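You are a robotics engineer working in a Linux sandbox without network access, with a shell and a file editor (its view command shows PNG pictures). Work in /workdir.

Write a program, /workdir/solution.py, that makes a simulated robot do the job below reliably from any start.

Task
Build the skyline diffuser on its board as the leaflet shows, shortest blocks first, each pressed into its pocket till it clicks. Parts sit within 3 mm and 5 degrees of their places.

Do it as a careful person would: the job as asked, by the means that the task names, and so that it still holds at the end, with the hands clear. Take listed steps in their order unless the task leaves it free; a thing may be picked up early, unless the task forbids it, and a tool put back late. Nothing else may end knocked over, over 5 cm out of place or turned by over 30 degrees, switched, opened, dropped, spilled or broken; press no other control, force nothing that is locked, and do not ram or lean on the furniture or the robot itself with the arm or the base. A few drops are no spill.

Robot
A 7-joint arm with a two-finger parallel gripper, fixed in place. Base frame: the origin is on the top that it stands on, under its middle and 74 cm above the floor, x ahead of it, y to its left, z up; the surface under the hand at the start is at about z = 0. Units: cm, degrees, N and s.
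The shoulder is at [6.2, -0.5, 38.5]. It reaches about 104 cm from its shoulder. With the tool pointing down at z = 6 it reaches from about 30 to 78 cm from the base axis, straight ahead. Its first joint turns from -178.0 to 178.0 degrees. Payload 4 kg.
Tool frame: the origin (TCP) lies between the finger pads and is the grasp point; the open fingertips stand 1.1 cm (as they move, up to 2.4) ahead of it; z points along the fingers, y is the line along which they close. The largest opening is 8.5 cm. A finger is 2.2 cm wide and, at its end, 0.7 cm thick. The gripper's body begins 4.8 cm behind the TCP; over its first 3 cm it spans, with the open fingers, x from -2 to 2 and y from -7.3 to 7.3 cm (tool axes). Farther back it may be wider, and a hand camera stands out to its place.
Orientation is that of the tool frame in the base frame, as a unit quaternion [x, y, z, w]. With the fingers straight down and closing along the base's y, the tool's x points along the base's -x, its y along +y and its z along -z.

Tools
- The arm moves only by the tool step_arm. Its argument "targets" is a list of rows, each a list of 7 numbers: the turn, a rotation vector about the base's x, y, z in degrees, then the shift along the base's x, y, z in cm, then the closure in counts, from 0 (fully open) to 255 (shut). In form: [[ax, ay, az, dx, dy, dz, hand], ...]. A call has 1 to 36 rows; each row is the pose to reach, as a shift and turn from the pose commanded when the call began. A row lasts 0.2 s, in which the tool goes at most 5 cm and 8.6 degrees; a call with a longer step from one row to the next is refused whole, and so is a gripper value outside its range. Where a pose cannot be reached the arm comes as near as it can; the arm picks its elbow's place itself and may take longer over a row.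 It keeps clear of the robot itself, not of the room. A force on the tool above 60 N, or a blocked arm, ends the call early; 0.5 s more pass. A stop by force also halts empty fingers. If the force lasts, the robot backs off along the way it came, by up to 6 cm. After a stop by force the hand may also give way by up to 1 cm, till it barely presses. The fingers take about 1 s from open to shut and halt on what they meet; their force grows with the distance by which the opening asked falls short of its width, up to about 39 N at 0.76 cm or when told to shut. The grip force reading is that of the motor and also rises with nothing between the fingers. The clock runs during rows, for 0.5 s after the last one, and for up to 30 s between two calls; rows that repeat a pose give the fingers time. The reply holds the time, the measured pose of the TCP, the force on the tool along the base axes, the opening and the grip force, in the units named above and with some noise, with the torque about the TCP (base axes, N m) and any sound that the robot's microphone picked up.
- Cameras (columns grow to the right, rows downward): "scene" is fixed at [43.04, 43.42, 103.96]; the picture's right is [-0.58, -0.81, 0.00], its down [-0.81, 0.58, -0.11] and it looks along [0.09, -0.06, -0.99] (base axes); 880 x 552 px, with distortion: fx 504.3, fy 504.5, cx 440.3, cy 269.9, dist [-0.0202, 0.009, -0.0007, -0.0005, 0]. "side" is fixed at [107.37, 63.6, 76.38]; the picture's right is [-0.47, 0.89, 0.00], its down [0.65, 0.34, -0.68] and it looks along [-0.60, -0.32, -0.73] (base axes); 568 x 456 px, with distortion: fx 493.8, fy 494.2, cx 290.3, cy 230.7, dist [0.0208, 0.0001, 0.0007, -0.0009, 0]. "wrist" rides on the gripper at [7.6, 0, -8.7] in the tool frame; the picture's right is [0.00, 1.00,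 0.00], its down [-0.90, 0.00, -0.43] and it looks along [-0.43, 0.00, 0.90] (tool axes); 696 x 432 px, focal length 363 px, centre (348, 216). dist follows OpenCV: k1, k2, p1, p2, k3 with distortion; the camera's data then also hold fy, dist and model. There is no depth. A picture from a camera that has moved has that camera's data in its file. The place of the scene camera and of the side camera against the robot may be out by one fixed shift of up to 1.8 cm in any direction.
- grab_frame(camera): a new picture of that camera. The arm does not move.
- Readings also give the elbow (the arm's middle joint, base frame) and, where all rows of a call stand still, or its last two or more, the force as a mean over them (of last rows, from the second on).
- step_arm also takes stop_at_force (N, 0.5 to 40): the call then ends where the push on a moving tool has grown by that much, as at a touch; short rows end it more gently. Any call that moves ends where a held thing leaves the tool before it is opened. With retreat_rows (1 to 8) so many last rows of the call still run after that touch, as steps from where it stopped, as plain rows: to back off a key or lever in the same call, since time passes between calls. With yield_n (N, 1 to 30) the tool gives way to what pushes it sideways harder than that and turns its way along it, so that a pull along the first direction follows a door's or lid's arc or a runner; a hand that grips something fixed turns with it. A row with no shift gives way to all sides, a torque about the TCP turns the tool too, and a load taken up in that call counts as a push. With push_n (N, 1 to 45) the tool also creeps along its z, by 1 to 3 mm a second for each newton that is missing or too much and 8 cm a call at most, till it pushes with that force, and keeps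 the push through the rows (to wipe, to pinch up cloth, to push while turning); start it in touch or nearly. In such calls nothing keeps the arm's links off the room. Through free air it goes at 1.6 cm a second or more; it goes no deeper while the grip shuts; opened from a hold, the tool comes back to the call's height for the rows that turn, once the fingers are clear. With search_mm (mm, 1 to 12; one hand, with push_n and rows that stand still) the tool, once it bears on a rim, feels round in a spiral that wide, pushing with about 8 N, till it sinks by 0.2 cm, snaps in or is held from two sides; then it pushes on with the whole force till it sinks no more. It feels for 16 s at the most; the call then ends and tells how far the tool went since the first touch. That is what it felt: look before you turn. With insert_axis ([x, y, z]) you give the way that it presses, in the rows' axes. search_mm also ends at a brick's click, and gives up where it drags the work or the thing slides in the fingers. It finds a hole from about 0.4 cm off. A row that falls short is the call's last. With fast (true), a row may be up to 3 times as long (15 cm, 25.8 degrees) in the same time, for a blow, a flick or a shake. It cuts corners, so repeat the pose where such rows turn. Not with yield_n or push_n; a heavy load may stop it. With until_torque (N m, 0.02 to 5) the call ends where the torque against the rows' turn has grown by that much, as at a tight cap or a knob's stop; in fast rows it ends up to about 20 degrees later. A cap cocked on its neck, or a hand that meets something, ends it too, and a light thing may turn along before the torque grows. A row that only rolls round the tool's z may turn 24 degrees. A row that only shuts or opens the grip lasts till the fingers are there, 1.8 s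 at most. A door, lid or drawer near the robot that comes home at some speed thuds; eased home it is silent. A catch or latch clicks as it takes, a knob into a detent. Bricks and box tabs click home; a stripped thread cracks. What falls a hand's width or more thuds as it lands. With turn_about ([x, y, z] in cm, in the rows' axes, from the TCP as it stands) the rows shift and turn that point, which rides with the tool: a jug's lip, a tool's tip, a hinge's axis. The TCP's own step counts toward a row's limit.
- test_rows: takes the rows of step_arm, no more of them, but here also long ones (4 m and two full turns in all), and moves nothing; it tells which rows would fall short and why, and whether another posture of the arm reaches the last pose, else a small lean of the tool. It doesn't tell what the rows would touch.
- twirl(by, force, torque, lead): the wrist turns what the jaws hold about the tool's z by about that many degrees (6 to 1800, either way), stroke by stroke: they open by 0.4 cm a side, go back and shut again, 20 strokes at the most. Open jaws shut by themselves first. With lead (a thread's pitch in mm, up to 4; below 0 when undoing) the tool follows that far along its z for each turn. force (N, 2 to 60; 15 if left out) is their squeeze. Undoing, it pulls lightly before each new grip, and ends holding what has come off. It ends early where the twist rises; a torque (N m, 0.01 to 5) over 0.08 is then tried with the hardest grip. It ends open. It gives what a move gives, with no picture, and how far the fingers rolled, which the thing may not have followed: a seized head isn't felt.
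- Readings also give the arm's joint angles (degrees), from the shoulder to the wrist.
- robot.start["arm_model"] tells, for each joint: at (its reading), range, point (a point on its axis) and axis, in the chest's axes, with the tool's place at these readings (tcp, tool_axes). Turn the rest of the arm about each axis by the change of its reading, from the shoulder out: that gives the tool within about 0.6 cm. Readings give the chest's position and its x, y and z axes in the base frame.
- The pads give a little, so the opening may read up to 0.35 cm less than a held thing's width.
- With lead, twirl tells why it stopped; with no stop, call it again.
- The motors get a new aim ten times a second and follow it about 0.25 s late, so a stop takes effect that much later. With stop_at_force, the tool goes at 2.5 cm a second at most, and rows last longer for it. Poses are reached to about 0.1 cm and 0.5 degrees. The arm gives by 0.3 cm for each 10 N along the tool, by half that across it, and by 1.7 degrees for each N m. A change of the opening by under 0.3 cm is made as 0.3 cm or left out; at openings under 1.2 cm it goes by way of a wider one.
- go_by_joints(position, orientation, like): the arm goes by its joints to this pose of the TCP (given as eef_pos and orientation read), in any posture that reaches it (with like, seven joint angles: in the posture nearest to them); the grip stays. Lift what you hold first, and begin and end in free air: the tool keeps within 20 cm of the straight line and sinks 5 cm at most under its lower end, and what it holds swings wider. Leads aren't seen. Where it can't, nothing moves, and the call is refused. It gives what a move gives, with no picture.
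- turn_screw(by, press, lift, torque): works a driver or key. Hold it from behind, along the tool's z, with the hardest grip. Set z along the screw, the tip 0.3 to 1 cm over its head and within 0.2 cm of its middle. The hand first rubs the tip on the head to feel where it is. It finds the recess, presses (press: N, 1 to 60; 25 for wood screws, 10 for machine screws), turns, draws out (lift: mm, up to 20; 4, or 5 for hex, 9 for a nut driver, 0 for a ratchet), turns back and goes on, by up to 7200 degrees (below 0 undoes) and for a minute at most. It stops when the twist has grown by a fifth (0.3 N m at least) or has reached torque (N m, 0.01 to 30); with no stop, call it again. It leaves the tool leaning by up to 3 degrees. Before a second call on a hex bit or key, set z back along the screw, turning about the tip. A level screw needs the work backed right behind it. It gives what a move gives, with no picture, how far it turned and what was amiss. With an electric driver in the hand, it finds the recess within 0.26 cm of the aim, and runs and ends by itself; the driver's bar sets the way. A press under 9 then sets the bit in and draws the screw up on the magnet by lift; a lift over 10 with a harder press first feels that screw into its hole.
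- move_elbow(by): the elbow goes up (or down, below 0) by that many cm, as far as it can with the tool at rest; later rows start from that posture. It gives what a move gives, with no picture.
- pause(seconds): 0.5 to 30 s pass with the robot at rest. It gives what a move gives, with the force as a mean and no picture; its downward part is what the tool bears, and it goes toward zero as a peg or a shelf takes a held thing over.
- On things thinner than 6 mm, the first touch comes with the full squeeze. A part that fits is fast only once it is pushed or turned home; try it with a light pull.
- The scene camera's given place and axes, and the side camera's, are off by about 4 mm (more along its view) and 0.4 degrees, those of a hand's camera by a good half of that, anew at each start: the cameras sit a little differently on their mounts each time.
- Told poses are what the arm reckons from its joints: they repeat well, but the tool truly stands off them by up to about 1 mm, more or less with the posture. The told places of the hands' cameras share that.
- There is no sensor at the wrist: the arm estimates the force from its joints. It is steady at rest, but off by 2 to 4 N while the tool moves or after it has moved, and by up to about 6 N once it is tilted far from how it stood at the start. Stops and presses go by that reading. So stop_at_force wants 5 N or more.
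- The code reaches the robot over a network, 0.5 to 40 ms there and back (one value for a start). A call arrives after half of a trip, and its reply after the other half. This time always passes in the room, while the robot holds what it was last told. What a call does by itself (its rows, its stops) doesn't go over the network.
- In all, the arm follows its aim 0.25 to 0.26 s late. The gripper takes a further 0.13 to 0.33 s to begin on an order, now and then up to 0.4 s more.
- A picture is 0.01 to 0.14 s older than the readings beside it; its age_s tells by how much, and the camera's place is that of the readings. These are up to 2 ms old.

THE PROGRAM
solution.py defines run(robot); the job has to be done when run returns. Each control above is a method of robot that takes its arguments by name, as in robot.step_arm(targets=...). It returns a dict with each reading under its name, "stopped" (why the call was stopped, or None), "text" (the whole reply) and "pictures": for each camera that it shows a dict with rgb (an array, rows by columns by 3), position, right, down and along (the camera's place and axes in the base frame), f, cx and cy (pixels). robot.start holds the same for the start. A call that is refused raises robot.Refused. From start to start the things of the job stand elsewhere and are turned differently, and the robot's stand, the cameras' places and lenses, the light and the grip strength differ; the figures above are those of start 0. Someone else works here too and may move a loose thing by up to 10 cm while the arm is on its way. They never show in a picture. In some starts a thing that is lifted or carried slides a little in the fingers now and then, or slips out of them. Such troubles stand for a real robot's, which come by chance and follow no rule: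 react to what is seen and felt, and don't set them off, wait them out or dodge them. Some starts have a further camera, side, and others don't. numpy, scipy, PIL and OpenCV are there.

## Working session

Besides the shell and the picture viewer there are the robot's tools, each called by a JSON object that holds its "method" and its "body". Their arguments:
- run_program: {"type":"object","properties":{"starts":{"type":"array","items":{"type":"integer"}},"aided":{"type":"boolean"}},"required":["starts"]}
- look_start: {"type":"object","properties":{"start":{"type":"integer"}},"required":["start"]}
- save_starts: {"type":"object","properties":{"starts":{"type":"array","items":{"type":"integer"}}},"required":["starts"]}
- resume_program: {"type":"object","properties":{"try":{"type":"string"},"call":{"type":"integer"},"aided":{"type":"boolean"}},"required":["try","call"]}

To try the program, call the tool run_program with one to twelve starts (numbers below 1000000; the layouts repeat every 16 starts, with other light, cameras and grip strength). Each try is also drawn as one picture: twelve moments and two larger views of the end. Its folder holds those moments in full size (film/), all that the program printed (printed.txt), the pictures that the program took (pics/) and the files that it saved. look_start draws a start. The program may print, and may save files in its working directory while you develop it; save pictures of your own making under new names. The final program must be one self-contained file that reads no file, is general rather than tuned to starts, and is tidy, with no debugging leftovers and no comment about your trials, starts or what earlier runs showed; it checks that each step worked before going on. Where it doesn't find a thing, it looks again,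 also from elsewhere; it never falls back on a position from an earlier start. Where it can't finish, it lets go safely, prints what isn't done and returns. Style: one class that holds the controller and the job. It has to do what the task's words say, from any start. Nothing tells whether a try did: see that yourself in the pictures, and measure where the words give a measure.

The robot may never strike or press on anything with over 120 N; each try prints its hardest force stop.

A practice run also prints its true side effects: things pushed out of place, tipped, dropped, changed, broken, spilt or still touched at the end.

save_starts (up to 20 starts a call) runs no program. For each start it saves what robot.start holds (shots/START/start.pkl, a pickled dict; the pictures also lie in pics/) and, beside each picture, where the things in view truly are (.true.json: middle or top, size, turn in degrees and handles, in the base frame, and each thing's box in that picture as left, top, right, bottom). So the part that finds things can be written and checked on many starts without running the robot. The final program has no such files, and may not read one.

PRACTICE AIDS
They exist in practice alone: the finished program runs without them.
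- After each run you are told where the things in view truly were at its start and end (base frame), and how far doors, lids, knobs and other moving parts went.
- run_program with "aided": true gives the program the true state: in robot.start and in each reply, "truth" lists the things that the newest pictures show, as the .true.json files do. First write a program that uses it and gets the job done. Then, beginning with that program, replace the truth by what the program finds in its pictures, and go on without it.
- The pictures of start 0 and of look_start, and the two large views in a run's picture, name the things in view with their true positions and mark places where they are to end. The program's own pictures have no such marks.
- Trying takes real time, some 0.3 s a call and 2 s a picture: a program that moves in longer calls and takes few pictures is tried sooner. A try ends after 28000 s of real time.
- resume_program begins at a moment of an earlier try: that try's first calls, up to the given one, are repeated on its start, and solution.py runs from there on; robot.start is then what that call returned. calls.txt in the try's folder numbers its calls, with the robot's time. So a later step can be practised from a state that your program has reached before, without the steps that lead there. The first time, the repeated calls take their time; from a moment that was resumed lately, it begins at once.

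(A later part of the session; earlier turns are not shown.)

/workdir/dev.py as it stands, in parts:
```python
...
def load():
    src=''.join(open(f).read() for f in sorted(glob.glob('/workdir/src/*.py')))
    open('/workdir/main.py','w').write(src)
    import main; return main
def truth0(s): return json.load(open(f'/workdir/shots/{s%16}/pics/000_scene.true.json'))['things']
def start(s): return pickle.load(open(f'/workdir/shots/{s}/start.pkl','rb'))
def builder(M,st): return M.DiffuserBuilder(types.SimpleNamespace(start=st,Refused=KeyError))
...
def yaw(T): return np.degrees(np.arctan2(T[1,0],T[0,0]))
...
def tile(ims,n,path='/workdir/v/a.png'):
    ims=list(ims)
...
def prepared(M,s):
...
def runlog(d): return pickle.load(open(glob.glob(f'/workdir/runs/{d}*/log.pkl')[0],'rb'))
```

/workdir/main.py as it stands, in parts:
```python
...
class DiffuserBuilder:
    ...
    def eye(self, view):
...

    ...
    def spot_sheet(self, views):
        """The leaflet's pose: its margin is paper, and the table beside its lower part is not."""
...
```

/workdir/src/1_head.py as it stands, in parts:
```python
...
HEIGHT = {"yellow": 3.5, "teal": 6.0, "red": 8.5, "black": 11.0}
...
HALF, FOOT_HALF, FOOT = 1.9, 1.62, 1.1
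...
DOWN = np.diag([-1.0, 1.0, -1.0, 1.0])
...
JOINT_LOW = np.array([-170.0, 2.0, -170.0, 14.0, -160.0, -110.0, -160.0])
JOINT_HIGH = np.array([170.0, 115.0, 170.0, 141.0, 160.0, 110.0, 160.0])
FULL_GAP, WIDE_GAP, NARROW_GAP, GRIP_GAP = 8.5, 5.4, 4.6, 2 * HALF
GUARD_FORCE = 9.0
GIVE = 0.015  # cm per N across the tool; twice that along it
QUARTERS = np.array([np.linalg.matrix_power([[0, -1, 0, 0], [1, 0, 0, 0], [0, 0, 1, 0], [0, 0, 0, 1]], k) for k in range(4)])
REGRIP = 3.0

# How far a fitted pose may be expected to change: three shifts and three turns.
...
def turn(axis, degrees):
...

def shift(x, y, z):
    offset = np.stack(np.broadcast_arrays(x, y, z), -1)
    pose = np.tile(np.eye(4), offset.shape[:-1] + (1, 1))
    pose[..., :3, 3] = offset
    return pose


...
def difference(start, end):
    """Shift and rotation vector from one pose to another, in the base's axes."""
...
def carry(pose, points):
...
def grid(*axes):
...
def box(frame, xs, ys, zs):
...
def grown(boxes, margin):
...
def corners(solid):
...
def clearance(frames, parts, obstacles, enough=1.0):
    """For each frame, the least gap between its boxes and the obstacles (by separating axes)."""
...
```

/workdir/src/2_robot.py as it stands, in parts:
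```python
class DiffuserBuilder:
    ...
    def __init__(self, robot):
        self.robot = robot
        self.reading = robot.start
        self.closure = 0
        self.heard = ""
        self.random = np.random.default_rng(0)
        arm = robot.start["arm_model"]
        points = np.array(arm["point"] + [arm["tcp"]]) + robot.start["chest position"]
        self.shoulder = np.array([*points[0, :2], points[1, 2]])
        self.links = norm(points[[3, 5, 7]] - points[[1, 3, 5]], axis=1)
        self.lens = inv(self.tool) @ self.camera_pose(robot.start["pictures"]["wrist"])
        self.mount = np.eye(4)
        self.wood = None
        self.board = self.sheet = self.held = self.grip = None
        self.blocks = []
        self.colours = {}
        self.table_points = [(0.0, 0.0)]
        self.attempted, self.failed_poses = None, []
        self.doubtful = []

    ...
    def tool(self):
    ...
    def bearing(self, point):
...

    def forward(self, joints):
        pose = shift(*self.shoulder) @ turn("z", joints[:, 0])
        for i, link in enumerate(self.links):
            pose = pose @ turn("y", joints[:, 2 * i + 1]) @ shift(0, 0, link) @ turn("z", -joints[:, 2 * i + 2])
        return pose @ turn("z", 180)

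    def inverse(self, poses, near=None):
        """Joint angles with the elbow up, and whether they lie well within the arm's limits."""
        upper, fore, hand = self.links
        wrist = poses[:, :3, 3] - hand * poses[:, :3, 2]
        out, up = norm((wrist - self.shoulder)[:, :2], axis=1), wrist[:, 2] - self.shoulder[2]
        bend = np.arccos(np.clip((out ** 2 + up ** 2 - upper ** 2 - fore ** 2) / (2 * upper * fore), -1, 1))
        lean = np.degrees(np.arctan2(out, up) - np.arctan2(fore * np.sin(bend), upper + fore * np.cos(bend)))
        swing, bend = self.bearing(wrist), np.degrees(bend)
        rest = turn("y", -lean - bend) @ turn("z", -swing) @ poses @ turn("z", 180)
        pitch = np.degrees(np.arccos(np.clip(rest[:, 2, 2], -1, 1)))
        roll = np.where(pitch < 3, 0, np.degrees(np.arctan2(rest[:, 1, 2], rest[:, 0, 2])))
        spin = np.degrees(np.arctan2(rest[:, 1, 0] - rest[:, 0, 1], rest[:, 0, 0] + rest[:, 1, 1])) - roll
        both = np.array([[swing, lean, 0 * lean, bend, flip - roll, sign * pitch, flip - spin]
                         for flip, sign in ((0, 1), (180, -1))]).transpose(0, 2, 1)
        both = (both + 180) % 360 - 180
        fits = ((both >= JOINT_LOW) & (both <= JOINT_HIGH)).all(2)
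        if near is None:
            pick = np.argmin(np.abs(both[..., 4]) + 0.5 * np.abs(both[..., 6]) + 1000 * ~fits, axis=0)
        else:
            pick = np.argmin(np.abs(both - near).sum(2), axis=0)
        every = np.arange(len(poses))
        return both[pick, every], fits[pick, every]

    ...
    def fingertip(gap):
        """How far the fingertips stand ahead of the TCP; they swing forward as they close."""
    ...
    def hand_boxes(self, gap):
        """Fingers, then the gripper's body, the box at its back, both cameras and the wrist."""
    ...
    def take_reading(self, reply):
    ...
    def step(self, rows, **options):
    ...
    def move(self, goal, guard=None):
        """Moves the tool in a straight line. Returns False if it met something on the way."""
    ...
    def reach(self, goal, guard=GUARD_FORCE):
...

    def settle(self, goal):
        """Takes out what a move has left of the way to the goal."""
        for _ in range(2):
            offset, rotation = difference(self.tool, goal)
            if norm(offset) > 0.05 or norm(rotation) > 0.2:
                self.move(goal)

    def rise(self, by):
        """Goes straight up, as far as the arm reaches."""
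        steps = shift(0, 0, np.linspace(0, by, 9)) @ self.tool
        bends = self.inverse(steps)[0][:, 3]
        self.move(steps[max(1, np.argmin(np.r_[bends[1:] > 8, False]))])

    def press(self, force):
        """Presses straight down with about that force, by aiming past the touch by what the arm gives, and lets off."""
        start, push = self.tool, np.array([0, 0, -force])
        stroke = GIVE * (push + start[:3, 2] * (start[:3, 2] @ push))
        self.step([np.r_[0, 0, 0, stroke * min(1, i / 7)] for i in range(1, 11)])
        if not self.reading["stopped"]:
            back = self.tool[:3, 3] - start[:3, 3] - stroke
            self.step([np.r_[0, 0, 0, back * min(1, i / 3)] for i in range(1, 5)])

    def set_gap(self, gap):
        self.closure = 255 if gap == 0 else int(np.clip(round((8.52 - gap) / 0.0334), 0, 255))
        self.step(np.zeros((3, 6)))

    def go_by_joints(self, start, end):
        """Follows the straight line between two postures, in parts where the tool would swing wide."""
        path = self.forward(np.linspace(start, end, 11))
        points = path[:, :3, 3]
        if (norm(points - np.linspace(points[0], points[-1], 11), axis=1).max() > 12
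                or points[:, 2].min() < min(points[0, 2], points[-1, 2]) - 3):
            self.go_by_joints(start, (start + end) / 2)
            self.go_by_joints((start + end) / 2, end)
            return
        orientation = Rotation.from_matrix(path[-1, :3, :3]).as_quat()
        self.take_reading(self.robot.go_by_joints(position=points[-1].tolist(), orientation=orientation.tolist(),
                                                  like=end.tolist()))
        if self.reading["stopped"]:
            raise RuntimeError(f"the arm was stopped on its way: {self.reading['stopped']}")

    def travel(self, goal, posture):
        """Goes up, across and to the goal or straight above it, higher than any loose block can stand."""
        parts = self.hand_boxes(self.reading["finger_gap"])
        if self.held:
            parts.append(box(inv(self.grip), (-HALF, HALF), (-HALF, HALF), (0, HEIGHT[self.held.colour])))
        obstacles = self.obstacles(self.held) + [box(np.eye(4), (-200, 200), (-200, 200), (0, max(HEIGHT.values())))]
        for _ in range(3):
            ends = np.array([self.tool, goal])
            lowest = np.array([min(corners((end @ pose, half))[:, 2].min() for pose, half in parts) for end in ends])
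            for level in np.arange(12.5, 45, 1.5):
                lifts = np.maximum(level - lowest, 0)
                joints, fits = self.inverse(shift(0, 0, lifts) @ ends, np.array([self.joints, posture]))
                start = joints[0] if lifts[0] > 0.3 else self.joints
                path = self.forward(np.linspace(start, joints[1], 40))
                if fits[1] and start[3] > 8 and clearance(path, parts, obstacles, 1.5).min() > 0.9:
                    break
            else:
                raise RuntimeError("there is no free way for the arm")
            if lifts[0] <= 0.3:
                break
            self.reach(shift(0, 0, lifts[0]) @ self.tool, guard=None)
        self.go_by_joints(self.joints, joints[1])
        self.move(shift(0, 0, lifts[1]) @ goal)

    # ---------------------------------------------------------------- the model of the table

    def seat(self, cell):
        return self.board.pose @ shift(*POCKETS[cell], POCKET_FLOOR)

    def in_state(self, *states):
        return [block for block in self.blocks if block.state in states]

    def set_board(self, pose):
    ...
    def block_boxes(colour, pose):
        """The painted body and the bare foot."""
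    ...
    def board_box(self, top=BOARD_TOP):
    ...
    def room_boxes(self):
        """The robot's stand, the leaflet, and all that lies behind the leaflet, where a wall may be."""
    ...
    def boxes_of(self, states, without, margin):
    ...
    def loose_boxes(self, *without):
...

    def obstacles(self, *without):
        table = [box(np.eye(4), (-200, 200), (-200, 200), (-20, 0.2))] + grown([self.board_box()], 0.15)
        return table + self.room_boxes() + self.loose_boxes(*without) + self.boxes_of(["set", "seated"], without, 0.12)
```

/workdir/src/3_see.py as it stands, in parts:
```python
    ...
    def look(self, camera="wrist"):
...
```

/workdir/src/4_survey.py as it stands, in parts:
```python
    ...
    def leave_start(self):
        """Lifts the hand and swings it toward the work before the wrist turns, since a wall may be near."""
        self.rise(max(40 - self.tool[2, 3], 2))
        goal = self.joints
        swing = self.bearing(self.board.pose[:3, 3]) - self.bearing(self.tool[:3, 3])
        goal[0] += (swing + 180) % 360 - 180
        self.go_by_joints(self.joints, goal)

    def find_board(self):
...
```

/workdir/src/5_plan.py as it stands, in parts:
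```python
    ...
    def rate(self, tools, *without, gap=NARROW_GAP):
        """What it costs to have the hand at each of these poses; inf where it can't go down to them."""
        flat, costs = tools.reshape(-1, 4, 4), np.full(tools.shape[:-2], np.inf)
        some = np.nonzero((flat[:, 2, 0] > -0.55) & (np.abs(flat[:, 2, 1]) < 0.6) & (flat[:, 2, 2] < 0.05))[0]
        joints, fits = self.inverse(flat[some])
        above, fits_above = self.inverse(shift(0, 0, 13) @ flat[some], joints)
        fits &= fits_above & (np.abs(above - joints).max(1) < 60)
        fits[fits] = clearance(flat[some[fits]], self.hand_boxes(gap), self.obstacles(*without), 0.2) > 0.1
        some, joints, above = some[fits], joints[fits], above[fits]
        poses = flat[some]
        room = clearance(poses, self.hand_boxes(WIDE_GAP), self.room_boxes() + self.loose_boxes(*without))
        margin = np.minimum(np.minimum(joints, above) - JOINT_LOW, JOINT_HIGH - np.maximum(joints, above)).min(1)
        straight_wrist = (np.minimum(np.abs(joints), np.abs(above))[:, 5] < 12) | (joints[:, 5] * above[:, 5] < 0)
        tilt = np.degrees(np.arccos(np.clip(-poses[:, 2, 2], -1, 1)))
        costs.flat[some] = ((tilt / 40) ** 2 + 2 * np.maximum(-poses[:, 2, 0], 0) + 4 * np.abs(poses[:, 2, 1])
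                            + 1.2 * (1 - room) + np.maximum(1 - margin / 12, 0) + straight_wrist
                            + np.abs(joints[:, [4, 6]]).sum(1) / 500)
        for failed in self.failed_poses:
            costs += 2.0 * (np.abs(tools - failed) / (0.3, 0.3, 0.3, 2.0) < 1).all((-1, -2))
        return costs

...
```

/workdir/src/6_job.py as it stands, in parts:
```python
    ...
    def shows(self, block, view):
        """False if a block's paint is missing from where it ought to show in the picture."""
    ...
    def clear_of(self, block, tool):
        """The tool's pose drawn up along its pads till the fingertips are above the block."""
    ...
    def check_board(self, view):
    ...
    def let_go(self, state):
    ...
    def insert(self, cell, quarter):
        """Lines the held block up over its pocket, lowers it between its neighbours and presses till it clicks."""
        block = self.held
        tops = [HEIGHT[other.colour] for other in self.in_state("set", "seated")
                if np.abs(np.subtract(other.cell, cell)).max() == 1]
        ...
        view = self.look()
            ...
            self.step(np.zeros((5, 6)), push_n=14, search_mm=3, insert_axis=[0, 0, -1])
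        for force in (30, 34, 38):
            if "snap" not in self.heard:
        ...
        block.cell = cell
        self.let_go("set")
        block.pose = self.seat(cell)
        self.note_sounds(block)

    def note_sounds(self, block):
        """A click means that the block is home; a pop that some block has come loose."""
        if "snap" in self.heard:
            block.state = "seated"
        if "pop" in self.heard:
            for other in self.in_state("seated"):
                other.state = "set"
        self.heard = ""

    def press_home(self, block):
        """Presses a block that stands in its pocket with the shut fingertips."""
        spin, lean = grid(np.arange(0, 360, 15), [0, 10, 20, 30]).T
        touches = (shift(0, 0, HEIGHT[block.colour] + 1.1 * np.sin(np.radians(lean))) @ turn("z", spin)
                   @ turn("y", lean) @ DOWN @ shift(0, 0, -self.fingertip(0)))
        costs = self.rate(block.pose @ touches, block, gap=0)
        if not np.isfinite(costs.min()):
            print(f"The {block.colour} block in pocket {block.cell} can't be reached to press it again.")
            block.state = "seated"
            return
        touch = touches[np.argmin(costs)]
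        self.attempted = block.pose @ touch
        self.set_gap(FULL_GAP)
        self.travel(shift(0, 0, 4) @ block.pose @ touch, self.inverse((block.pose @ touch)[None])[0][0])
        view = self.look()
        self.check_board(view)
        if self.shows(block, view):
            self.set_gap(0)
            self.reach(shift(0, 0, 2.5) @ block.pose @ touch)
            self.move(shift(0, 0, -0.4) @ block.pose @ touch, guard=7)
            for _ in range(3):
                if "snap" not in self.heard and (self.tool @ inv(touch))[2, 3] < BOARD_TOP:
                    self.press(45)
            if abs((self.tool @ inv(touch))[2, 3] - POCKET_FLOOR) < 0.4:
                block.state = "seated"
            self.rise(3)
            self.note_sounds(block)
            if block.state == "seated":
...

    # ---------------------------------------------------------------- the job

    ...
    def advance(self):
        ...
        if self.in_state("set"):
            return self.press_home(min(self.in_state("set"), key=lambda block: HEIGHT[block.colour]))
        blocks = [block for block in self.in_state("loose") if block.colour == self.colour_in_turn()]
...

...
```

```bash
cd /workdir && cat > t12.py <<'E'
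from dev import *
M=load()
def jac(b,Q):
    P=b.forward(Q); J=[]
    for i in range(7):
        d=np.zeros(7); d[i]=0.1; P2=b.forward(Q+d)
        dR=P2[:,:3,:3]@P[:,:3,:3].transpose(0,2,1)
        J.append(np.c_[(P2-P)[:,:3,3]/100,dR[:,2,1],dR[:,0,2],dR[:,1,0]]/np.radians(.1))
    return np.array(J).transpose(1,2,0)
out=[]
for run in sys.argv[1:]:
  st,L=runlog(run); b=builder(M,st); last=st
  for i,(n,kw,r) in enumerate(L):
    if n=='go_by_joints':
        ok=not isinstance(r,str)
        a=np.array(last['joint angles']);e=np.array(kw['like']); Q=np.linspace(a,e,30)
        s=np.linalg.svd(jac(b,Q),compute_uv=False)
        m=np.sqrt(np.sin(np.radians(Q[:,5]))**2+(np.cos(np.radians(Q[:,4]))*np.sin(np.radians(Q[:,1])))**2)
        out.append((s[:,-1].min(),s.prod(1).min(),m.min(),i+1,ok,a.round(),e.round(),round(r['t']-last['t'],1) if ok else 0))
    if n!='grab_frame' and not isinstance(r,str): last=r
for o in sorted(out,key=lambda o:o[0])[:45]: print('%.3f %.4f %.2f'%o[:3],*o[3:])
E
python t12.py 009_start0 009_start13
```

```text
0.021 0.0111 0.20 336 False [ 34.  58.   1.  42. -38.  34.   4.] [ 51.  55.   2.  63. -77.  -4.   9.] 0
0.027 0.0143 0.32 466 False [ 34.  61.  -1.  38. -36.  30.   5.] [ 51.  61.   1.  53. -74. -12.  10.] 0
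0.032 0.0094 0.15 355 False [ 64.  17.  -4. 116. -68. -13.  11.] [ 38.   5.   0. 112.  -0.  53.   0.] 0
0.033 0.0100 0.16 356 False [ 64.  17.  -4. 116. -68. -13.  11.] [ 38.  12.   0. 103.  -0.  60.   0.] 0
0.033 0.0176 0.36 306 False [ 41.  61.   1.  51. -58.   3.  21.] [  65.   63.    0.   80. -116.  -66.   42.] 0
0.034 0.0105 0.16 357 False [ 64.  17.  -4. 116. -68. -13.  11.] [38. 20.  0. 93.  0. 67.  0.] 0
0.038 0.0123 0.19 358 True [ 64.  17.  -4. 116. -68. -13.  11.] [ 43.  29.  -2.  87. -34.  23.   6.] 4.3
0.041 0.0185 0.26 352 False [  94.   38.   -4.  122. -134.  -70.   16.] [ 69.  45.  -2.  91. -55.   8.  31.] 0
0.042 0.0211 0.26 240 False [  66.   62.   -1.   80. -113.  -71.   40.] [ 39.  52.  -0.  88. -78. -12. -12.] 0
0.043 0.0211 0.29 276 False [ 63.  50.  -0.  82. -54.   8.  40.] [ 79.  48.  -0.  97. -93. -31.  29.] 0
0.043 0.0134 0.24 354 True [  93.   30.   -5.  120. -136.  -78.   23.] [ 66.  17.  -2. 116. -68. -12.  12.] 4.7
0.045 0.0235 0.45 305 True [19. 60.  3. 23. -3. 72.  1.] [ 42.  62.   1.  51. -59.   3.  21.] 12.3
0.049 0.0173 0.27 347 True [ 24.  15.  -3. 103.   2.  42.  -2.] [ 61.  31.  -1. 113. -65. -10.   4.] 11.3
0.051 0.0180 0.29 348 True [ 60.  31.  -1. 113. -63. -10.   2.] [  97.   47.    0.  123. -132.  -62.    9.] 4.2
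0.052 0.0478 1.32 393 True [-16.  70.  -2.  22.  -5.  75.  27.] [-19.  62.   0.  42. -13.  83. 123.] 5.5
0.052 0.0452 0.86 335 True [19. 61.  3. 22. -3. 72.  1.] [ 35.  58.   2.  42. -40.  34.   5.] 12.0
0.053 0.0459 0.85 465 True [18. 61.  1. 22. -1. 72.  1.] [ 35.  61.   1.  38. -38.  30.   5.] 9.0
0.054 0.0461 0.94 495 True [19. 61.  3. 22. -3. 72.  1.] [ 41.  56.   2.  50. -30.  37.   2.] 8.7
0.054 0.0461 0.90 267 True [ 55.   6.  -2. 112.   0.  63.   0.] [18. 61.  0. 22. -0. 72.  0.] 4.7
0.054 0.0464 0.89 462 True [ 56.   5.  -1. 112.   0.  63.   0.] [18. 61.  0. 22. -0. 72.  0.] 4.7
0.054 0.0465 0.89 332 True [ 55.   5.  -2. 112.   0.  63.   0.] [18. 61.  0. 22. -0. 72.  0.] 4.7
0.054 0.0212 0.28 243 True [ 52.  30.  -0.  96. -59. -10.  25.] [ 38.   5.   0. 112.  -0.  53.   0.] 4.7
0.054 0.0467 0.89 492 True [ 55.   5.  -2. 112.   0.  63.  -0.] [18. 61.  0. 23. -0. 72.  0.] 4.8
0.054 0.0467 0.89 302 True [ 57.   5.  -1. 112.   0.  63.  -0.] [18. 61.  0. 23. -0. 72.  0.] 4.8
0.055 0.0473 0.89 380 True [ 56.   5.  -1. 112.   0.  63.  -0.] [18. 61.  0. 23. -0. 71.  0.] 4.8
0.056 0.0507 1.17 104 True [-14.  53.   1.  68.  -1.  58.  -4.] [ 13.  76.   0.  23.  18.  66. -52.] 3.1
0.057 0.0516 1.00 117 True [ 13.  75.   2.  24.  15.  66. -51.] [   6.   49.    0.   84.   30.   49. -105.] 3.5
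0.057 0.0487 1.06 383 True [18. 60.  1. 24. -1. 71.  1.] [  3.  52.   0.  78. -37.  58. -65.] 12.8
0.059 0.0235 0.33 242 True [  65.   56.   -2.   81. -114.  -74.   46.] [ 52.  30.  -1.  97. -57. -10.  23.] 5.4
0.059 0.0179 0.35 507 True [ 108.   47.    0.  134. -108.  -67.   -1.] [ 79.  35.   0. 124. -58.  -9.  67.] 4.3
0.060 0.0507 1.25 270 True [19. 60.  1. 25. -1. 70. -0.] [33. 60.  0. 57. 27. 79. 53.] 13.3
0.060 0.0313 0.46 230 True [ 53.  59.   0.  74. -56.  -6. -16.] [  66.   66.    0.   79. -113.  -69.   38.] 3.9
0.061 0.0292 0.40 497 True [ 63.  51.   2.  78. -49.   2.  -4.] [ 86.  46.   1. 106. -83. -34.   4.] 2.9
0.062 0.0184 0.35 508 True [ 78.  35.  -0. 124. -56. -10.  67.] [ 49.  23.   0. 114.  -8.  48. 136.] 4.0
0.062 0.0319 0.48 229 True [ 40.  53.   2.  70.  -2.  57. -68.] [ 53.  59.   1.  74. -57.  -6. -15.] 3.9
0.063 0.0329 0.51 308 True [ 48.  58.  19.  48. -58.  13.   6.] [ 38.   5.   0. 112.  -0.  53.   0.] 4.0
0.066 0.0423 0.80 468 True [ 35.  60.   4.  29. -33.  39.  -3.] [ 38.   5.   0. 112.  -0.  53.   0.] 4.4
0.066 0.0236 0.33 437 True [-28.  47.  -3. 102.  82. -44. -47.] [  5.  26.  -1. 107.  41.   4. -23.] 4.7
0.067 0.0331 0.43 496 True [ 41.  56.   1.  50. -29.  37.   2.] [ 63.  51.   1.  78. -56.   2.   3.] 2.5
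0.067 0.0602 1.09 380 True [-3. 48.  0. 79.  0. 53. -1.] [-15.  73.   0.  28.  -7.  65.  27.] 2.9
0.071 0.0650 1.02 202 True [  2.  69.   1.  30.  -1.  81. -16.] [ -4.  43.   0.  88.  -0.  49. -75.] 3.7
0.074 0.0619 1.15 137 True [ 38.  72.   1.  31.  34.  57. -67.] [  42.   73.    0.   33.   30.   97. -128.] 3.7
0.074 0.0242 0.33 438 True [  4.  26.  -3. 107.  42.   5. -24.] [ 39.   5.   0. 112.  -0.  53.   0.] 3.3
0.075 0.0622 1.08 123 True [24. 48. -1. 80.  1. 52. -4.] [ 38.  75.   0.  32.  37.  55. -70.] 4.0
0.077 0.0700 1.16 190 True [-2. 54. -0. 70.  0. 56. -2.] [  2.  71.   0.  32.   0.  77. -15.] 2.3
```

```bash
cd /workdir && python - <<'E'
from dev import *
ims=[]
for s in range(16):
    im=cv2.resize(start(s)['pictures']['scene']['rgb'][:,:,::-1].copy(),(480,301)); cv2.putText(im,str(s),(5,20),0,.7,(0,0,255),2); ims.append(im)
tile(ims,4)
E
ls runs/009_start0/film | head -20
```

```text
00_0s.png
01_54s.png
02_110s.png
03_154s.png
04_221s.png
05_344s.png
06_482s.png
07_802s.png
08_938s.png
09_1106s.png
10_1365s.png
11_1532s.png
```

View /workdir/v/a.png

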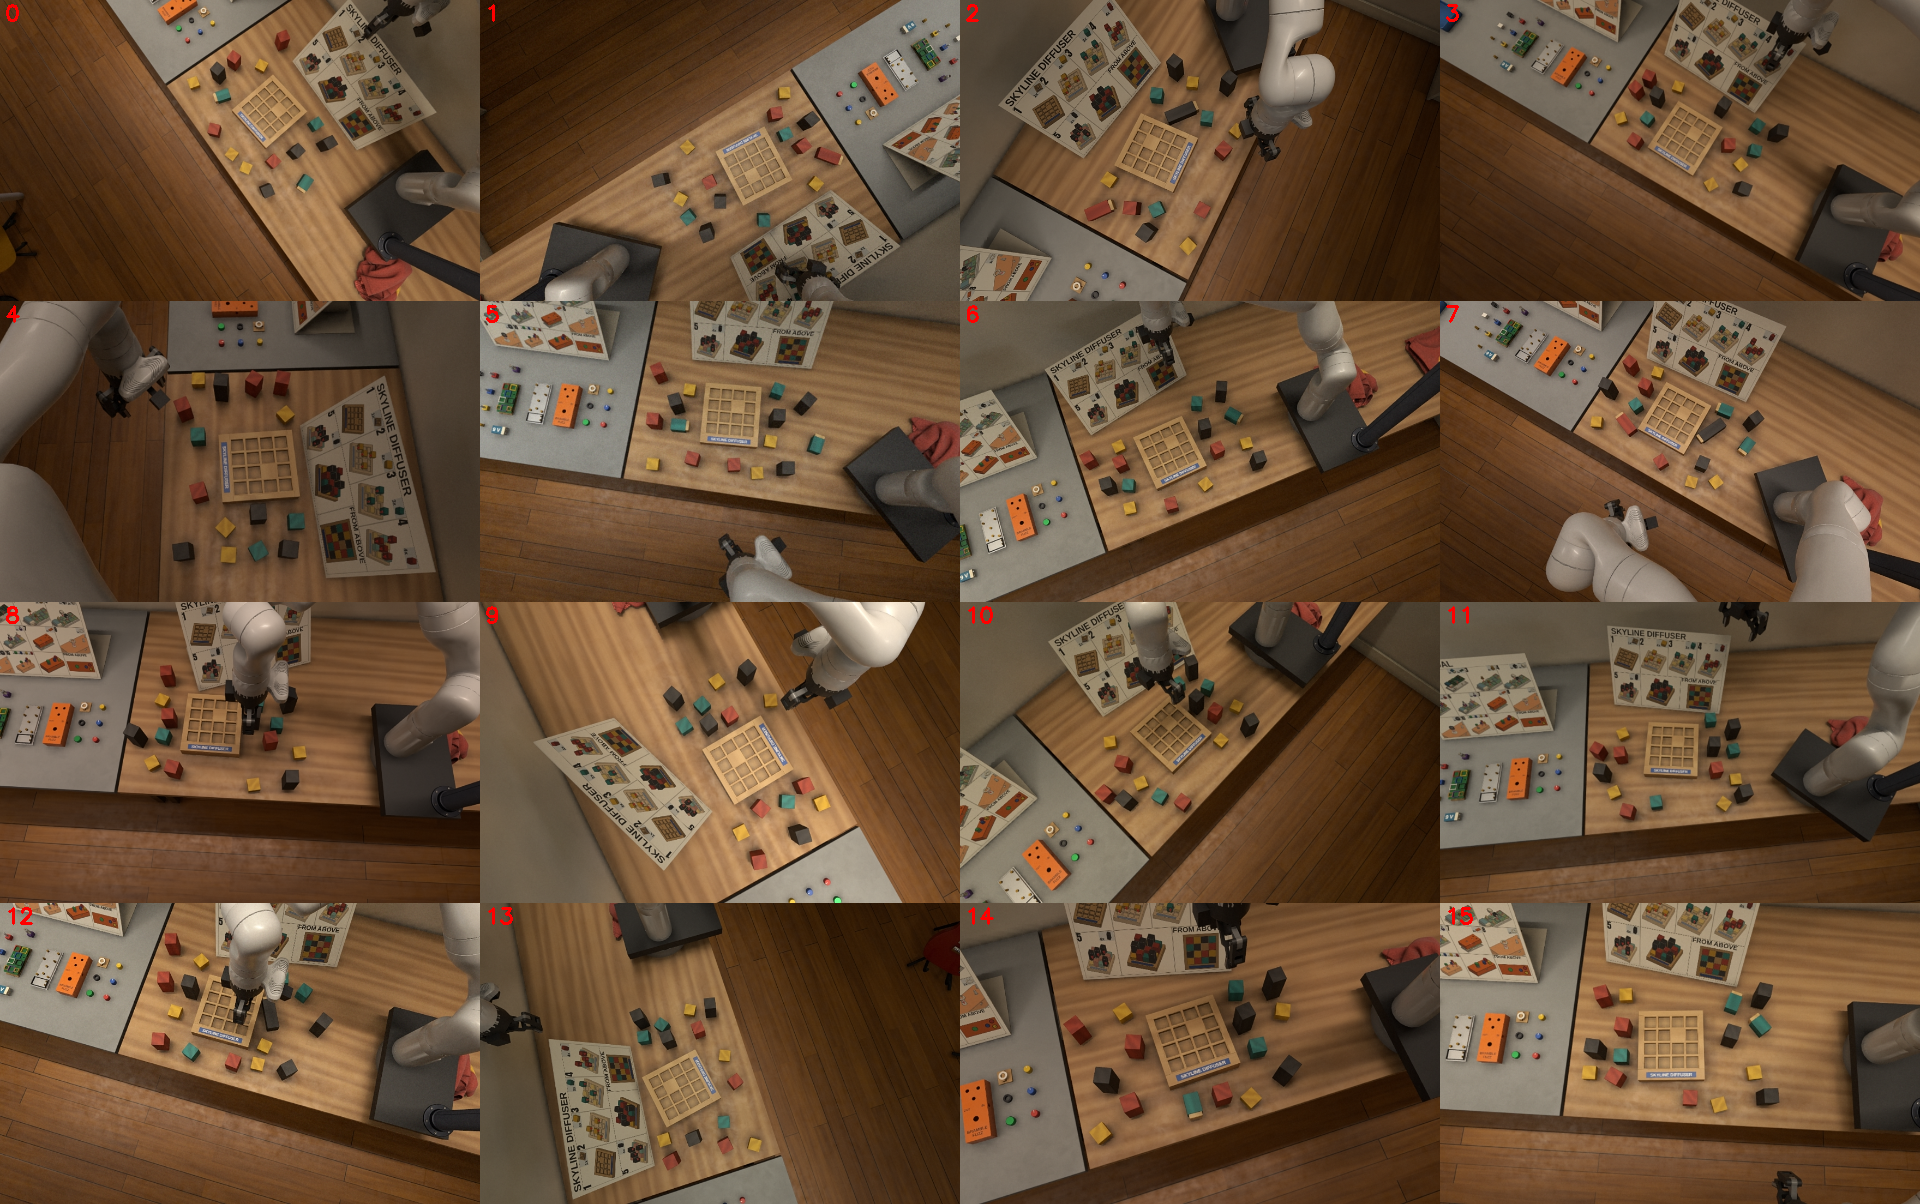

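```bash
cd /workdir && python - <<'E'
from dev import *
M=load()
b,V=prepared(M,0); b.sheet=b.spot_sheet(V)
print(b.sheet.pose, yaw(b.sheet.pose), yaw(b.board.pose))
print([t for t in truth0(0) if 'block' not in t['name']])
q=np.array([[-27.4, 54.1, -2.5, 102.5, 74.3, -45.6, -36.6]])
T=b.forward(q)[0]; w=T[:3,3]-b.links[2]*T[:3,2]; e=np.array([35.99, -16.2, 63.21])
print(T,w,b.links)
face=b.sheet.pose@M.turn('x',60)
for p in np.linspace(e,w,6): print(p, M.carry(np.linalg.inv(b.sheet.pose),[p])[0], M.carry(np.linalg.inv(face),[p])[0])
E
```

```text
[[-1.   -0.03  0.   45.7 ]
 [ 0.03 -1.    0.    2.19]
 [ 0.    0.    1.   -0.03]
 [ 0.    0.    0.    1.  ]] 178.34401469551358 -174.20158134463674
[{'name': 'diffuser board', 'centre': [55.2, 21.6, 2.2], 'size': [18.8, 20.4, 4.4], 'yaw': -174.0, 'tilt': 0, 'foot_top_z': [0.0, 4.4], 'box': [425, 137, 563, 273]}]
[[ 0.55  0.43  0.72 70.2 ]
 [ 0.12 -0.89  0.44 -6.72]
 [ 0.83 -0.15 -0.54 17.61]
 [ 0.    0.    0.    1.  ]] [ 47.94 -20.24  34.33] [42.08 31.44 30.95]
[ 35.99 -16.2   63.21] [ 9.18 18.66 63.24] [ 9.18 64.1  15.46]
[ 38.38 -17.01  57.43] [ 6.77 19.4  57.46] [ 6.77 59.47 11.93]
[ 40.77 -17.82  51.66] [ 4.36 20.14 51.69] [ 4.36 54.83  8.4 ]
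[ 43.16 -18.62  45.88] [ 1.94 20.88 45.91] [ 1.94 50.2   4.88]
[ 45.55 -19.43  40.11] [-0.47 21.61 40.14] [-0.47 45.57  1.35]
[ 47.94 -20.24  34.33] [-2.88 22.35 34.36] [-2.88 40.94 -2.18]
```

```bash
cd /workdir && python - <<'E'
from dev import *
ims=[cv2.imread(f) for f in sorted(glob.glob('runs/009_start0/film/*.png'))]
print(ims[0].shape)
tile([cv2.resize(i,None,fx=1,fy=1) for i in (ims[6],ims[7],ims[8],ims[11])],2)
E
```

```text
(400, 640, 3)
```

View /workdir/v/a.png

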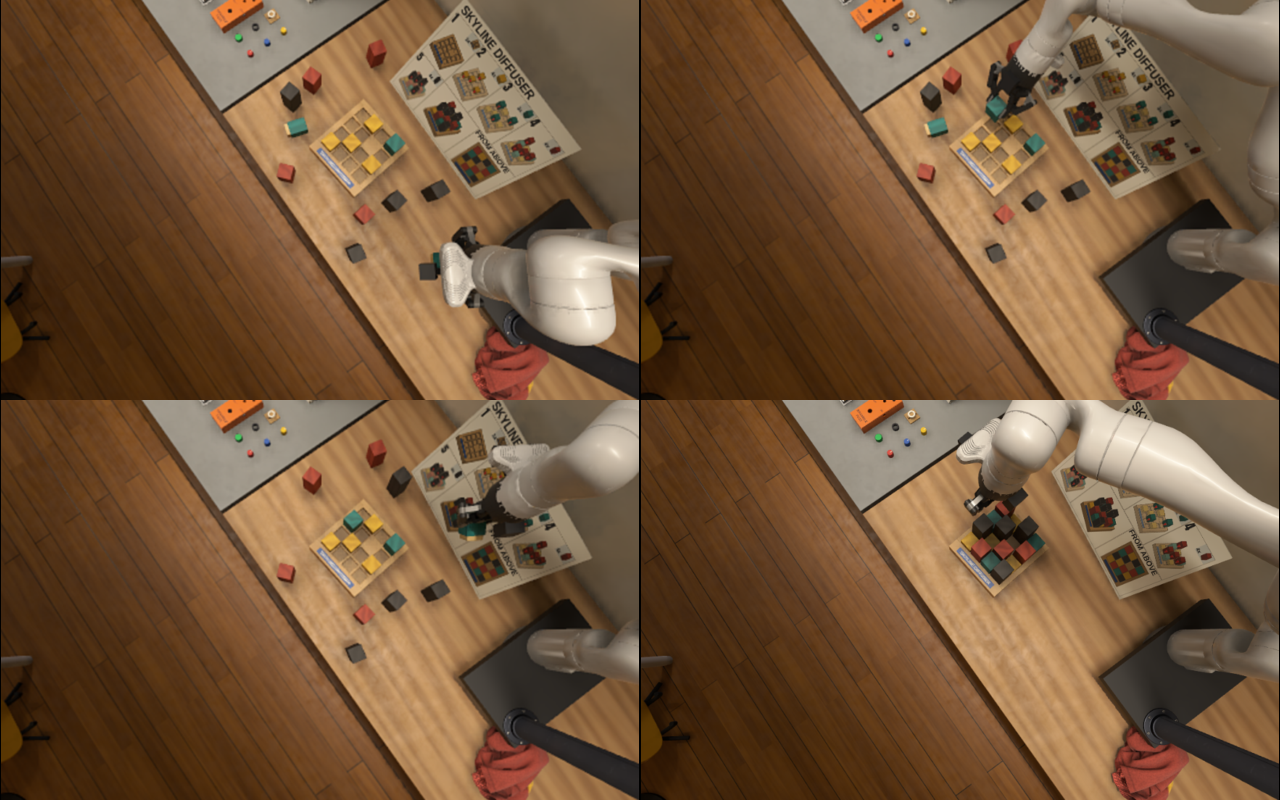

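```bash
cd /workdir && ls runs/009_start0/pics | head -8; ls runs/009_start0/pics | wc -l; head -30 runs/009_start0/calls.txt | cut -c1-150; ls runs/009_start0; python - <<'E'
from dev import *
st,L=runlog('009_start0')
print(sum(n=='grab_frame' for n,_,_ in L)); print([ (k) for k in L[3][2]]); print([k for k in [l for l in L if l[0]=='grab_frame'][0][2]]); print([l for l in L if l[0]=='step_arm'][3][2]['text'])
E
```

```text
000_scene.json
000_scene.png
000_side.json
000_side.png
000_wrist.json
000_wrist.png
006_wrist.json
006_wrist.png
286
1 1.8 s step_arm
2 4.1 s go_by_joints
3 12.2 s go_by_joints
4 13.1 s step_arm
5 13.1 s grab_frame
6 16.2 s go_by_joints
7 17.2 s step_arm
8 17.2 s grab_frame
9 19.9 s go_by_joints
10 20.8 s step_arm
11 20.8 s grab_frame
12 28.1 s go_by_joints
13 29.0 s step_arm
14 29.0 s grab_frame
15 35.6 s go_by_joints
16 36.5 s step_arm
17 36.5 s grab_frame
18 43.1 s go_by_joints
19 44.0 s step_arm
20 44.1 s grab_frame
21 53.6 s go_by_joints
22 54.5 s step_arm
23 54.5 s grab_frame
24 65.8 s step_arm
25 69.3 s go_by_joints
26 70.2 s step_arm
27 70.2 s grab_frame
28 74.0 s step_arm
29 74.0 s grab_frame
30 75.0 s step_arm
calls.txt
film
film.png
log.pkl
pics
printed.txt
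solution.py
140
['stopped', 'text', 't', 'eef_pos', 'orientation', 'contact_force', 'ft_torque', 'finger_gap', 'grasp_force', 'joint angles', 'elbow', "joints allow a turn about the tool's z of", 'chest position', 'chest axes', 'truth', 'pictures']
['stopped', 'text', 'taken', 'truth', 'pictures']
t: 20.8
eef_pos: [51.53, 21.09, 35.27]
orientation: [0.963, 0.211, 0.166, -0.037]
contact_force: [0.3, 0.2, -0.1]
ft_torque: [0.13, 0.15, 0.01]
finger_gap: 8.52
grasp_force: 0.1
joint angles: [22.6, 16.5, -2.6, 100.8, 1.1, 43.1, -1.0]
elbow: [17.21, 4.09, 78.83]
joints allow a turn about the tool's z of: [230.0, -230.0]
chest position: [-0.01, 0.0, 38.49]
chest axes: [[1.0, 0.0, 0.0], [0.0, 1.0, 0.0], [0.0, 0.0, 1.0]]
```

```bash
cd /workdir && cp -r src src_v1 && python - <<'E'
import re
def sub(path, old, new):
    s=open(path).read(); assert s.count(old)==1,(path,old[:50],s.count(old)); open(path,'w').write(s.replace(old,new))
def between(path, a, b, new):
    s=open(path).read(); i=s.index(a); j=s.index(b,i) if b else len(s); open(path,'w').write(s[:i]+new+s[j:])
H='src/1_head.py'; R='src/2_robot.py'
sub(H,'QUARTERS = np.array([np.linalg.matrix_power([[0, -1, 0, 0], [1, 0, 0, 0], [0, 0, 1, 0], [0, 0, 0, 1]], k) for k in range(4)])\nREGRIP = 3.0\n',
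 'AGILITY = 0.05  # the least singular value of the Jacobian that the arm should keep\nREGRIP = 3.0  # what a second grip costs; a lean of 40 degrees costs 1\n')
sub(H,'def shift(x, y, z):','def quarter_turns(poses):\n    """Each pose in its four turns about its own z, along a new axis in front."""\n    return turn("z", np.arange(0, 360, 90))[:, None] @ poses\n\n\ndef shift(x, y, z):') if False else None
between(R,'    def forward(self, joints):','    def inverse(','''    def chain(self, joints):
        """For each posture, the frames of the seven joints; the last lies at the TCP."""
        frames = [shift(*self.shoulder) @ turn("z", joints[:, 0])]
        for i, link in enumerate(self.links):
            frames.append(frames[-1] @ turn("y", joints[:, 2 * i + 1]))
            frames.append(frames[-1] @ shift(0, 0, link) @ turn("z", -joints[:, 2 * i + 2]))
        return np.stack(frames, 1)

    def forward(self, joints):
        return self.chain(joints)[:, -1] @ turn("z", 180)

    def jacobian(self, joints):
        """How the tool shifts, in metres, and turns for a radian about each joint's axis."""
        frames = self.chain(joints)
        axes = np.where(np.arange(7)[:, None] % 2, frames[..., :3, 1], frames[..., :3, 2])
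        levers = (frames[:, -1:, :3, 3] - frames[..., :3, 3]) / 100
        return np.concatenate([np.cross(axes, levers), axes], 2).transpose(0, 2, 1)

    def agility(self, joints):
        return np.linalg.svd(self.jacobian(joints), compute_uv=False)[:, -1]

''')
between(R,'    def go_by_joints(self, start, end):','    # ---------------------------------------------------------------- the model of the table','''    def follow(self, postures):
        """Goes from posture to posture by the joints or, where the arm declines that, in short straight moves."""
        for posture, pose in zip(postures, self.forward(postures)):
            try:
                orientation = Rotation.from_matrix(pose[:3, :3]).as_quat()
                self.take_reading(self.robot.go_by_joints(position=pose[:3, 3].tolist(),
                                                          orientation=orientation.tolist(), like=posture.tolist()))
            except self.robot.Refused:
                for between in self.forward(np.linspace(self.joints, posture, 4))[1:]:
                    self.reach(between, guard=None)
            if self.reading["stopped"]:
                raise RuntimeError(f"the arm was stopped on its way: {self.reading['stopped']}")

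    def ways(self, start, end):
        """Lists of postures between two, the plainest first: the TCP keeps near a line, the wrist may take a detour."""
        yield np.array([start, end])
        ends = self.forward(np.array([start, end]))[:, :3, 3]
        half = start[5] / (start[5] - end[5]) if start[5] * end[5] < 0 else 0.5
        for bow, roll, count in itertools.product((0, 25, -25), (1, 0.5, 0), (3, 5)):
            middle = start + half * (end - start)
            middle[4:6] = roll * middle[4], middle[5] + bow
            knots = np.c_[[start, middle, end], [ends[0], ends[0] + half * (ends[1] - ends[0]), ends[1]]]
            knots = np.array([np.interp(np.linspace(0, 2, count), range(3), column) for column in knots.T]).T
            postures, line = knots[:, :7], knots[:, 7:]
            for _ in range(6):
                miss = (line - self.forward(postures)[:, :3, 3]) / 100
                steps = np.linalg.pinv(self.jacobian(postures)[:, :3, [0, 1, 3]], 0.1) @ miss[..., None]
                postures[:, [0, 1, 3]] += np.clip(np.degrees(steps[..., 0]), -12, 12)
            if (postures[1:] > JOINT_LOW - 4).all() and (postures[1:] < JOINT_HIGH + 4).all():
                yield postures

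    def is_free(self, postures, parts, obstacles):
        """Whether the arm can pass through these postures with the tool near straight lines and its parts clear."""
        path = np.linspace(postures[:-1], postures[1:], 25, axis=1).reshape(-1, 7)
        poses, agility = self.forward(path), self.agility(path)
        points = poses[:, :3, 3].reshape(-1, 25, 3)
        stray = points - np.linspace(points[:, 0], points[:, -1], 25, axis=1)
        if (norm(stray, axis=2).max() > 8 or stray[..., 2].min() < -3.5
                or agility.min() < min(AGILITY, agility[0], agility[-1]) - 0.002):
            return False
        room = clearance(poses, parts, self.room_boxes())
        return room.min() > min(room[0], room[-1]) - 0.2 and clearance(poses, parts, obstacles).min() > 0.9

    def plan_way(self, goal, posture):
        """How far to lift the tool and the goal so as to pass over all that may stand on the table, and the way."""
        parts = self.hand_boxes(self.reading["finger_gap"]) + self.load_boxes(np.eye(4))
        obstacles = self.kit_boxes() + [box(np.eye(4), (-200, 200), (-200, 200), (0, max(HEIGHT.values())))]
        ends = np.array([self.tool, goal])
        lowest = np.array([min(corners((end @ pose, half))[:, 2].min() for pose, half in parts) for end in ends])
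        for level in np.arange(12.5, 40, 1.5):
            lifts = np.maximum(level - lowest, 0)
            lifted = shift(0, 0, lifts) @ ends
            joints, fits = self.inverse(lifted, np.array([self.joints, posture]))
            start = joints[0] if lifts[0] > 0.3 else self.joints
            if fits[1] and start[3] > 8 and clearance(lifted, parts, obstacles).min() > 0.9:
                for postures in self.ways(start, joints[1]):
                    if self.is_free(postures, parts, obstacles):
                        return lifts, postures[1:]
        raise RuntimeError("there is no free way for the arm")

    def travel(self, goal):
        """Goes up, across and to the goal or straight above it."""
        posture = self.inverse(goal[None])[0][0]
        for _ in range(3):
            lifts, postures = self.plan_way(goal, posture)
            if lifts[0] <= 0.3:
                break
            self.reach(shift(0, 0, lifts[0]) @ self.tool, guard=None)
        self.follow(postures)
        self.settle(shift(0, 0, lifts[1]) @ goal, 0.5)

''')
between(R,'    def settle(self, goal):','    def rise(','''    def settle(self, goal, within=0.05):
        """Takes out what a move has left of the way to the goal."""
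        for _ in range(2):
            offset, rotation = difference(self.tool, goal)
            if norm(offset) > within or norm(rotation) > 4 * within:
                self.move(goal)

''')
between(R,'    def obstacles(self, *without):',None,'''    def load_boxes(self, tool):
        """The held block, if there is one, with the tool at that pose."""
        return self.block_boxes(self.held.colour, tool @ inv(self.grip)) if self.held else []

    def kit_boxes(self, *without):
        table = [box(np.eye(4), (-200, 200), (-200, 200), (-20, 0.2))] + grown([self.board_box()], 0.15)
        return table + self.loose_boxes(*without) + self.boxes_of(["set", "seated"], without, 0.12)

    def obstacles(self, *without):
        return self.room_boxes() + self.kit_boxes(*without)
''')
sub(H,'def shift(x, y, z):','QUARTERS = turn("z", np.arange(0, 360, 90))\n\n\ndef shift(x, y, z):')
E
grep -n "travel(\|go_by_joints\|fits = self.inverse" src/*.py
```

```text
src/2_robot.py:165:                self.take_reading(self.robot.go_by_joints(position=pose[:3, 3].tolist(),
src/2_robot.py:212:            joints, fits = self.inverse(lifted, np.array([self.joints, posture]))
src/2_robot.py:220:    def travel(self, goal):
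src/4_survey.py:10:        joints, fits = self.inverse(poses)
src/4_survey.py:16:                self.travel(poses[pick], joints[pick])
src/4_survey.py:32:        self.go_by_joints(self.joints, goal)
src/5_plan.py:19:        joints, fits = self.inverse(flat[some])
src/6_job.py:35:        self.travel(self.clear_of(block, block.pose @ grip), self.inverse((block.pose @ grip)[None])[0][0])
src/6_job.py:99:        self.travel(goal, self.inverse(goal[None])[0][0])
src/6_job.py:179:        self.travel(shift(0, 0, 4) @ block.pose @ touch, self.inverse((block.pose @ touch)[None])[0][0])
```

```bash
cd /workdir && cat > ed.py <<'E'
def sub(path, old, new):
    s=open(path).read(); assert s.count(old)==1,(path,old[:50],s.count(old)); open(path,'w').write(s.replace(old,new))
def between(path, a, b, new):
    s=open(path).read(); i=s.index(a); j=s.index(b,i) if b else len(s); open(path,'w').write(s[:i]+new+s[j:])
H,R,S,V,P,J=['/workdir/src/'+f for f in '1_head.py 2_robot.py 3_see.py 4_survey.py 5_plan.py 6_job.py'.split()]
E
python - <<'E'
from ed import *
sub(R,'        self.settle(shift(0, 0, lifts[1]) @ goal, 0.5)','        self.move(shift(0, 0, lifts[1]) @ goal)')
between(R,'    def settle(self, goal, within=0.05):','    def rise(','''    def settle(self, goal):
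        """Takes out what a move has left of the way to the goal."""
        for _ in range(2):
            offset, rotation = difference(self.tool, goal)
            if norm(offset) > 0.05 or norm(rotation) > 0.2:
                self.move(goal)

''')
sub(V,'''        joints, fits = self.inverse(poses)
''','''        joints, fits = self.inverse(poses)
        fits &= self.agility(joints) > AGILITY
''')
sub(V,'''                self.travel(poses[pick], joints[pick])
                return [self.look()]
''','''                self.travel(poses[pick])
                view = self.look()
                view.hand += grown(self.load_boxes(self.tool), 1.0)
                return [view]
''')
sub(V,'''        goal = self.joints
        swing = self.bearing(self.board.pose[:3, 3]) - self.bearing(self.tool[:3, 3])
        goal[0] += (swing + 180) % 360 - 180
        self.go_by_joints(self.joints, goal)
''','''        swing = (self.bearing(self.board.pose[:3, 3]) - self.bearing(self.tool[:3, 3]) + 180) % 360 - 180
        swings = np.linspace(0, swing, 2 + int(abs(swing) / 60))[1:]
        self.follow(self.joints + np.outer(swings, np.eye(7)[0]))
''')
sub(P,'''        straight_wrist = (np.minimum(np.abs(joints), np.abs(above))[:, 5] < 12) | (joints[:, 5] * above[:, 5] < 0)
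''','''        agility = np.min([self.agility(posture) for posture in (joints, (joints + above) / 2, above)], axis=0)
''')
sub(P,'''np.maximum(1 - margin / 12, 0) + straight_wrist
                            + np.abs(joints[:, [4, 6]]).sum(1) / 500)''','''np.maximum(1 - margin / 12, 0) + np.abs(joints[:, [4, 6]]).sum(1) / 500
                            + np.interp(agility / AGILITY, [0.6, 1, 1.5], [10, 1, 0]))''')
sub(J,"self.travel(self.clear_of(block, block.pose @ grip), self.inverse((block.pose @ grip)[None])[0][0])","self.travel(block.pose @ grip)")
sub(J,"self.travel(goal, self.inverse(goal[None])[0][0])","self.travel(goal)")
between(J,'        for force in (30, 34, 38):','    # ---------------------------------------------------------------- the job','''        self.let_go("set")
        block.cell, block.pose = cell, self.seat(cell)
        if np.isfinite(self.rate(self.touching(block, self.tool)[None], block, gap=0)[0]):
            self.press_home(block)

    def touching(self, block, tools):
        """The tool's poses, shifted till the shut fingertips rest on the middle of the block's top."""
        tips = tools @ shift(np.clip(-10 * tools[..., 2, 0], -1.1, 1.1), 0, self.fingertip(0))
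        return shift(*(carry(block.pose, [(0, 0, HEIGHT[block.colour])])[0] - tips[..., :3, 3]).T) @ tools

    def press_home(self, block):
        """Presses the block under the hand into its pocket with the shut fingertips, till it clicks."""
        touch = self.touching(block, self.tool)
        self.set_gap(0)
        self.reach(shift(0, 0, 1.5) @ touch)
        self.move(shift(0, 0, -0.4) @ touch, guard=7)
        for force in (26, 32, 38):
            if "snap" not in self.heard and self.tool[2, 3] < touch[2, 3] + FOOT:
                self.press(force)
        standing_out = self.tool[2, 3] - touch[2, 3]
        self.rise(2)
        if abs(standing_out) > (0.6 if "snap" in self.heard else 0.3):
            block.state = "loose"
            raise RuntimeError(f"the {block.colour} block does not sit in its pocket")
        block.state = "seated"

    def go_and_press(self, block):
        """Goes to a block that stands in its pocket but has not clicked, and presses it."""
        spin, lean = grid(np.arange(0, 360, 15), [0, 10, 20, 30]).T
        touches = self.touching(block, turn("z", spin) @ turn("y", lean) @ DOWN)
        costs = self.rate(touches, block, gap=0)
        if not np.isfinite(costs.min()):
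            raise RuntimeError(f"the hand can't get at the {block.colour} block in pocket {block.cell}")
        self.attempted = touches[np.argmin(costs)]
        self.set_gap(FULL_GAP)
        self.travel(self.attempted)
        view = self.look()
        self.check_board(view)
        if not self.shows(block, view):
            block.state = "loose"
            raise RuntimeError(f"the {block.colour} block does not stand in its pocket")
        self.heard = ""
        self.press_home(block)

''')
sub(J,"return self.press_home(min(","return self.go_and_press(min(")
between(R,'    def press(self, force):','    def set_gap','''    def press(self, force):
        """Presses straight down with about that force, by aiming past the touch by what the arm gives, and lets off."""
        start, push = self.tool, np.array([0, 0, -force])
        stroke = GIVE * (push + start[:3, 2] * (start[:3, 2] @ push))
        self.step([np.r_[0, 0, 0, stroke * min(1, i / 7)] for i in range(1, 11)])
        if not self.reading["stopped"]:
            back = self.tool[:3, 3] - start[:3, 3] - stroke
            self.step([np.r_[0, 0, 0, back * min(1, i / 3)] for i in range(1, 5)])

''')
sub(H,'GIVE = 0.015  # cm per N across the tool; twice that along it','GIVE = 0.027  # cm of aim per N of push across the tool; twice that along it')
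E
grep -n "pop" runs/*/printed.txt | head
```

```text
runs/007_start0/printed.txt:39:open 107.4 [52.09, 25.57, 6.23] [-7.6, -2.0, 4.0] 4.72 None {'heard': 'pop', 'stops so far': '1, the hardest at 81 N'}
```

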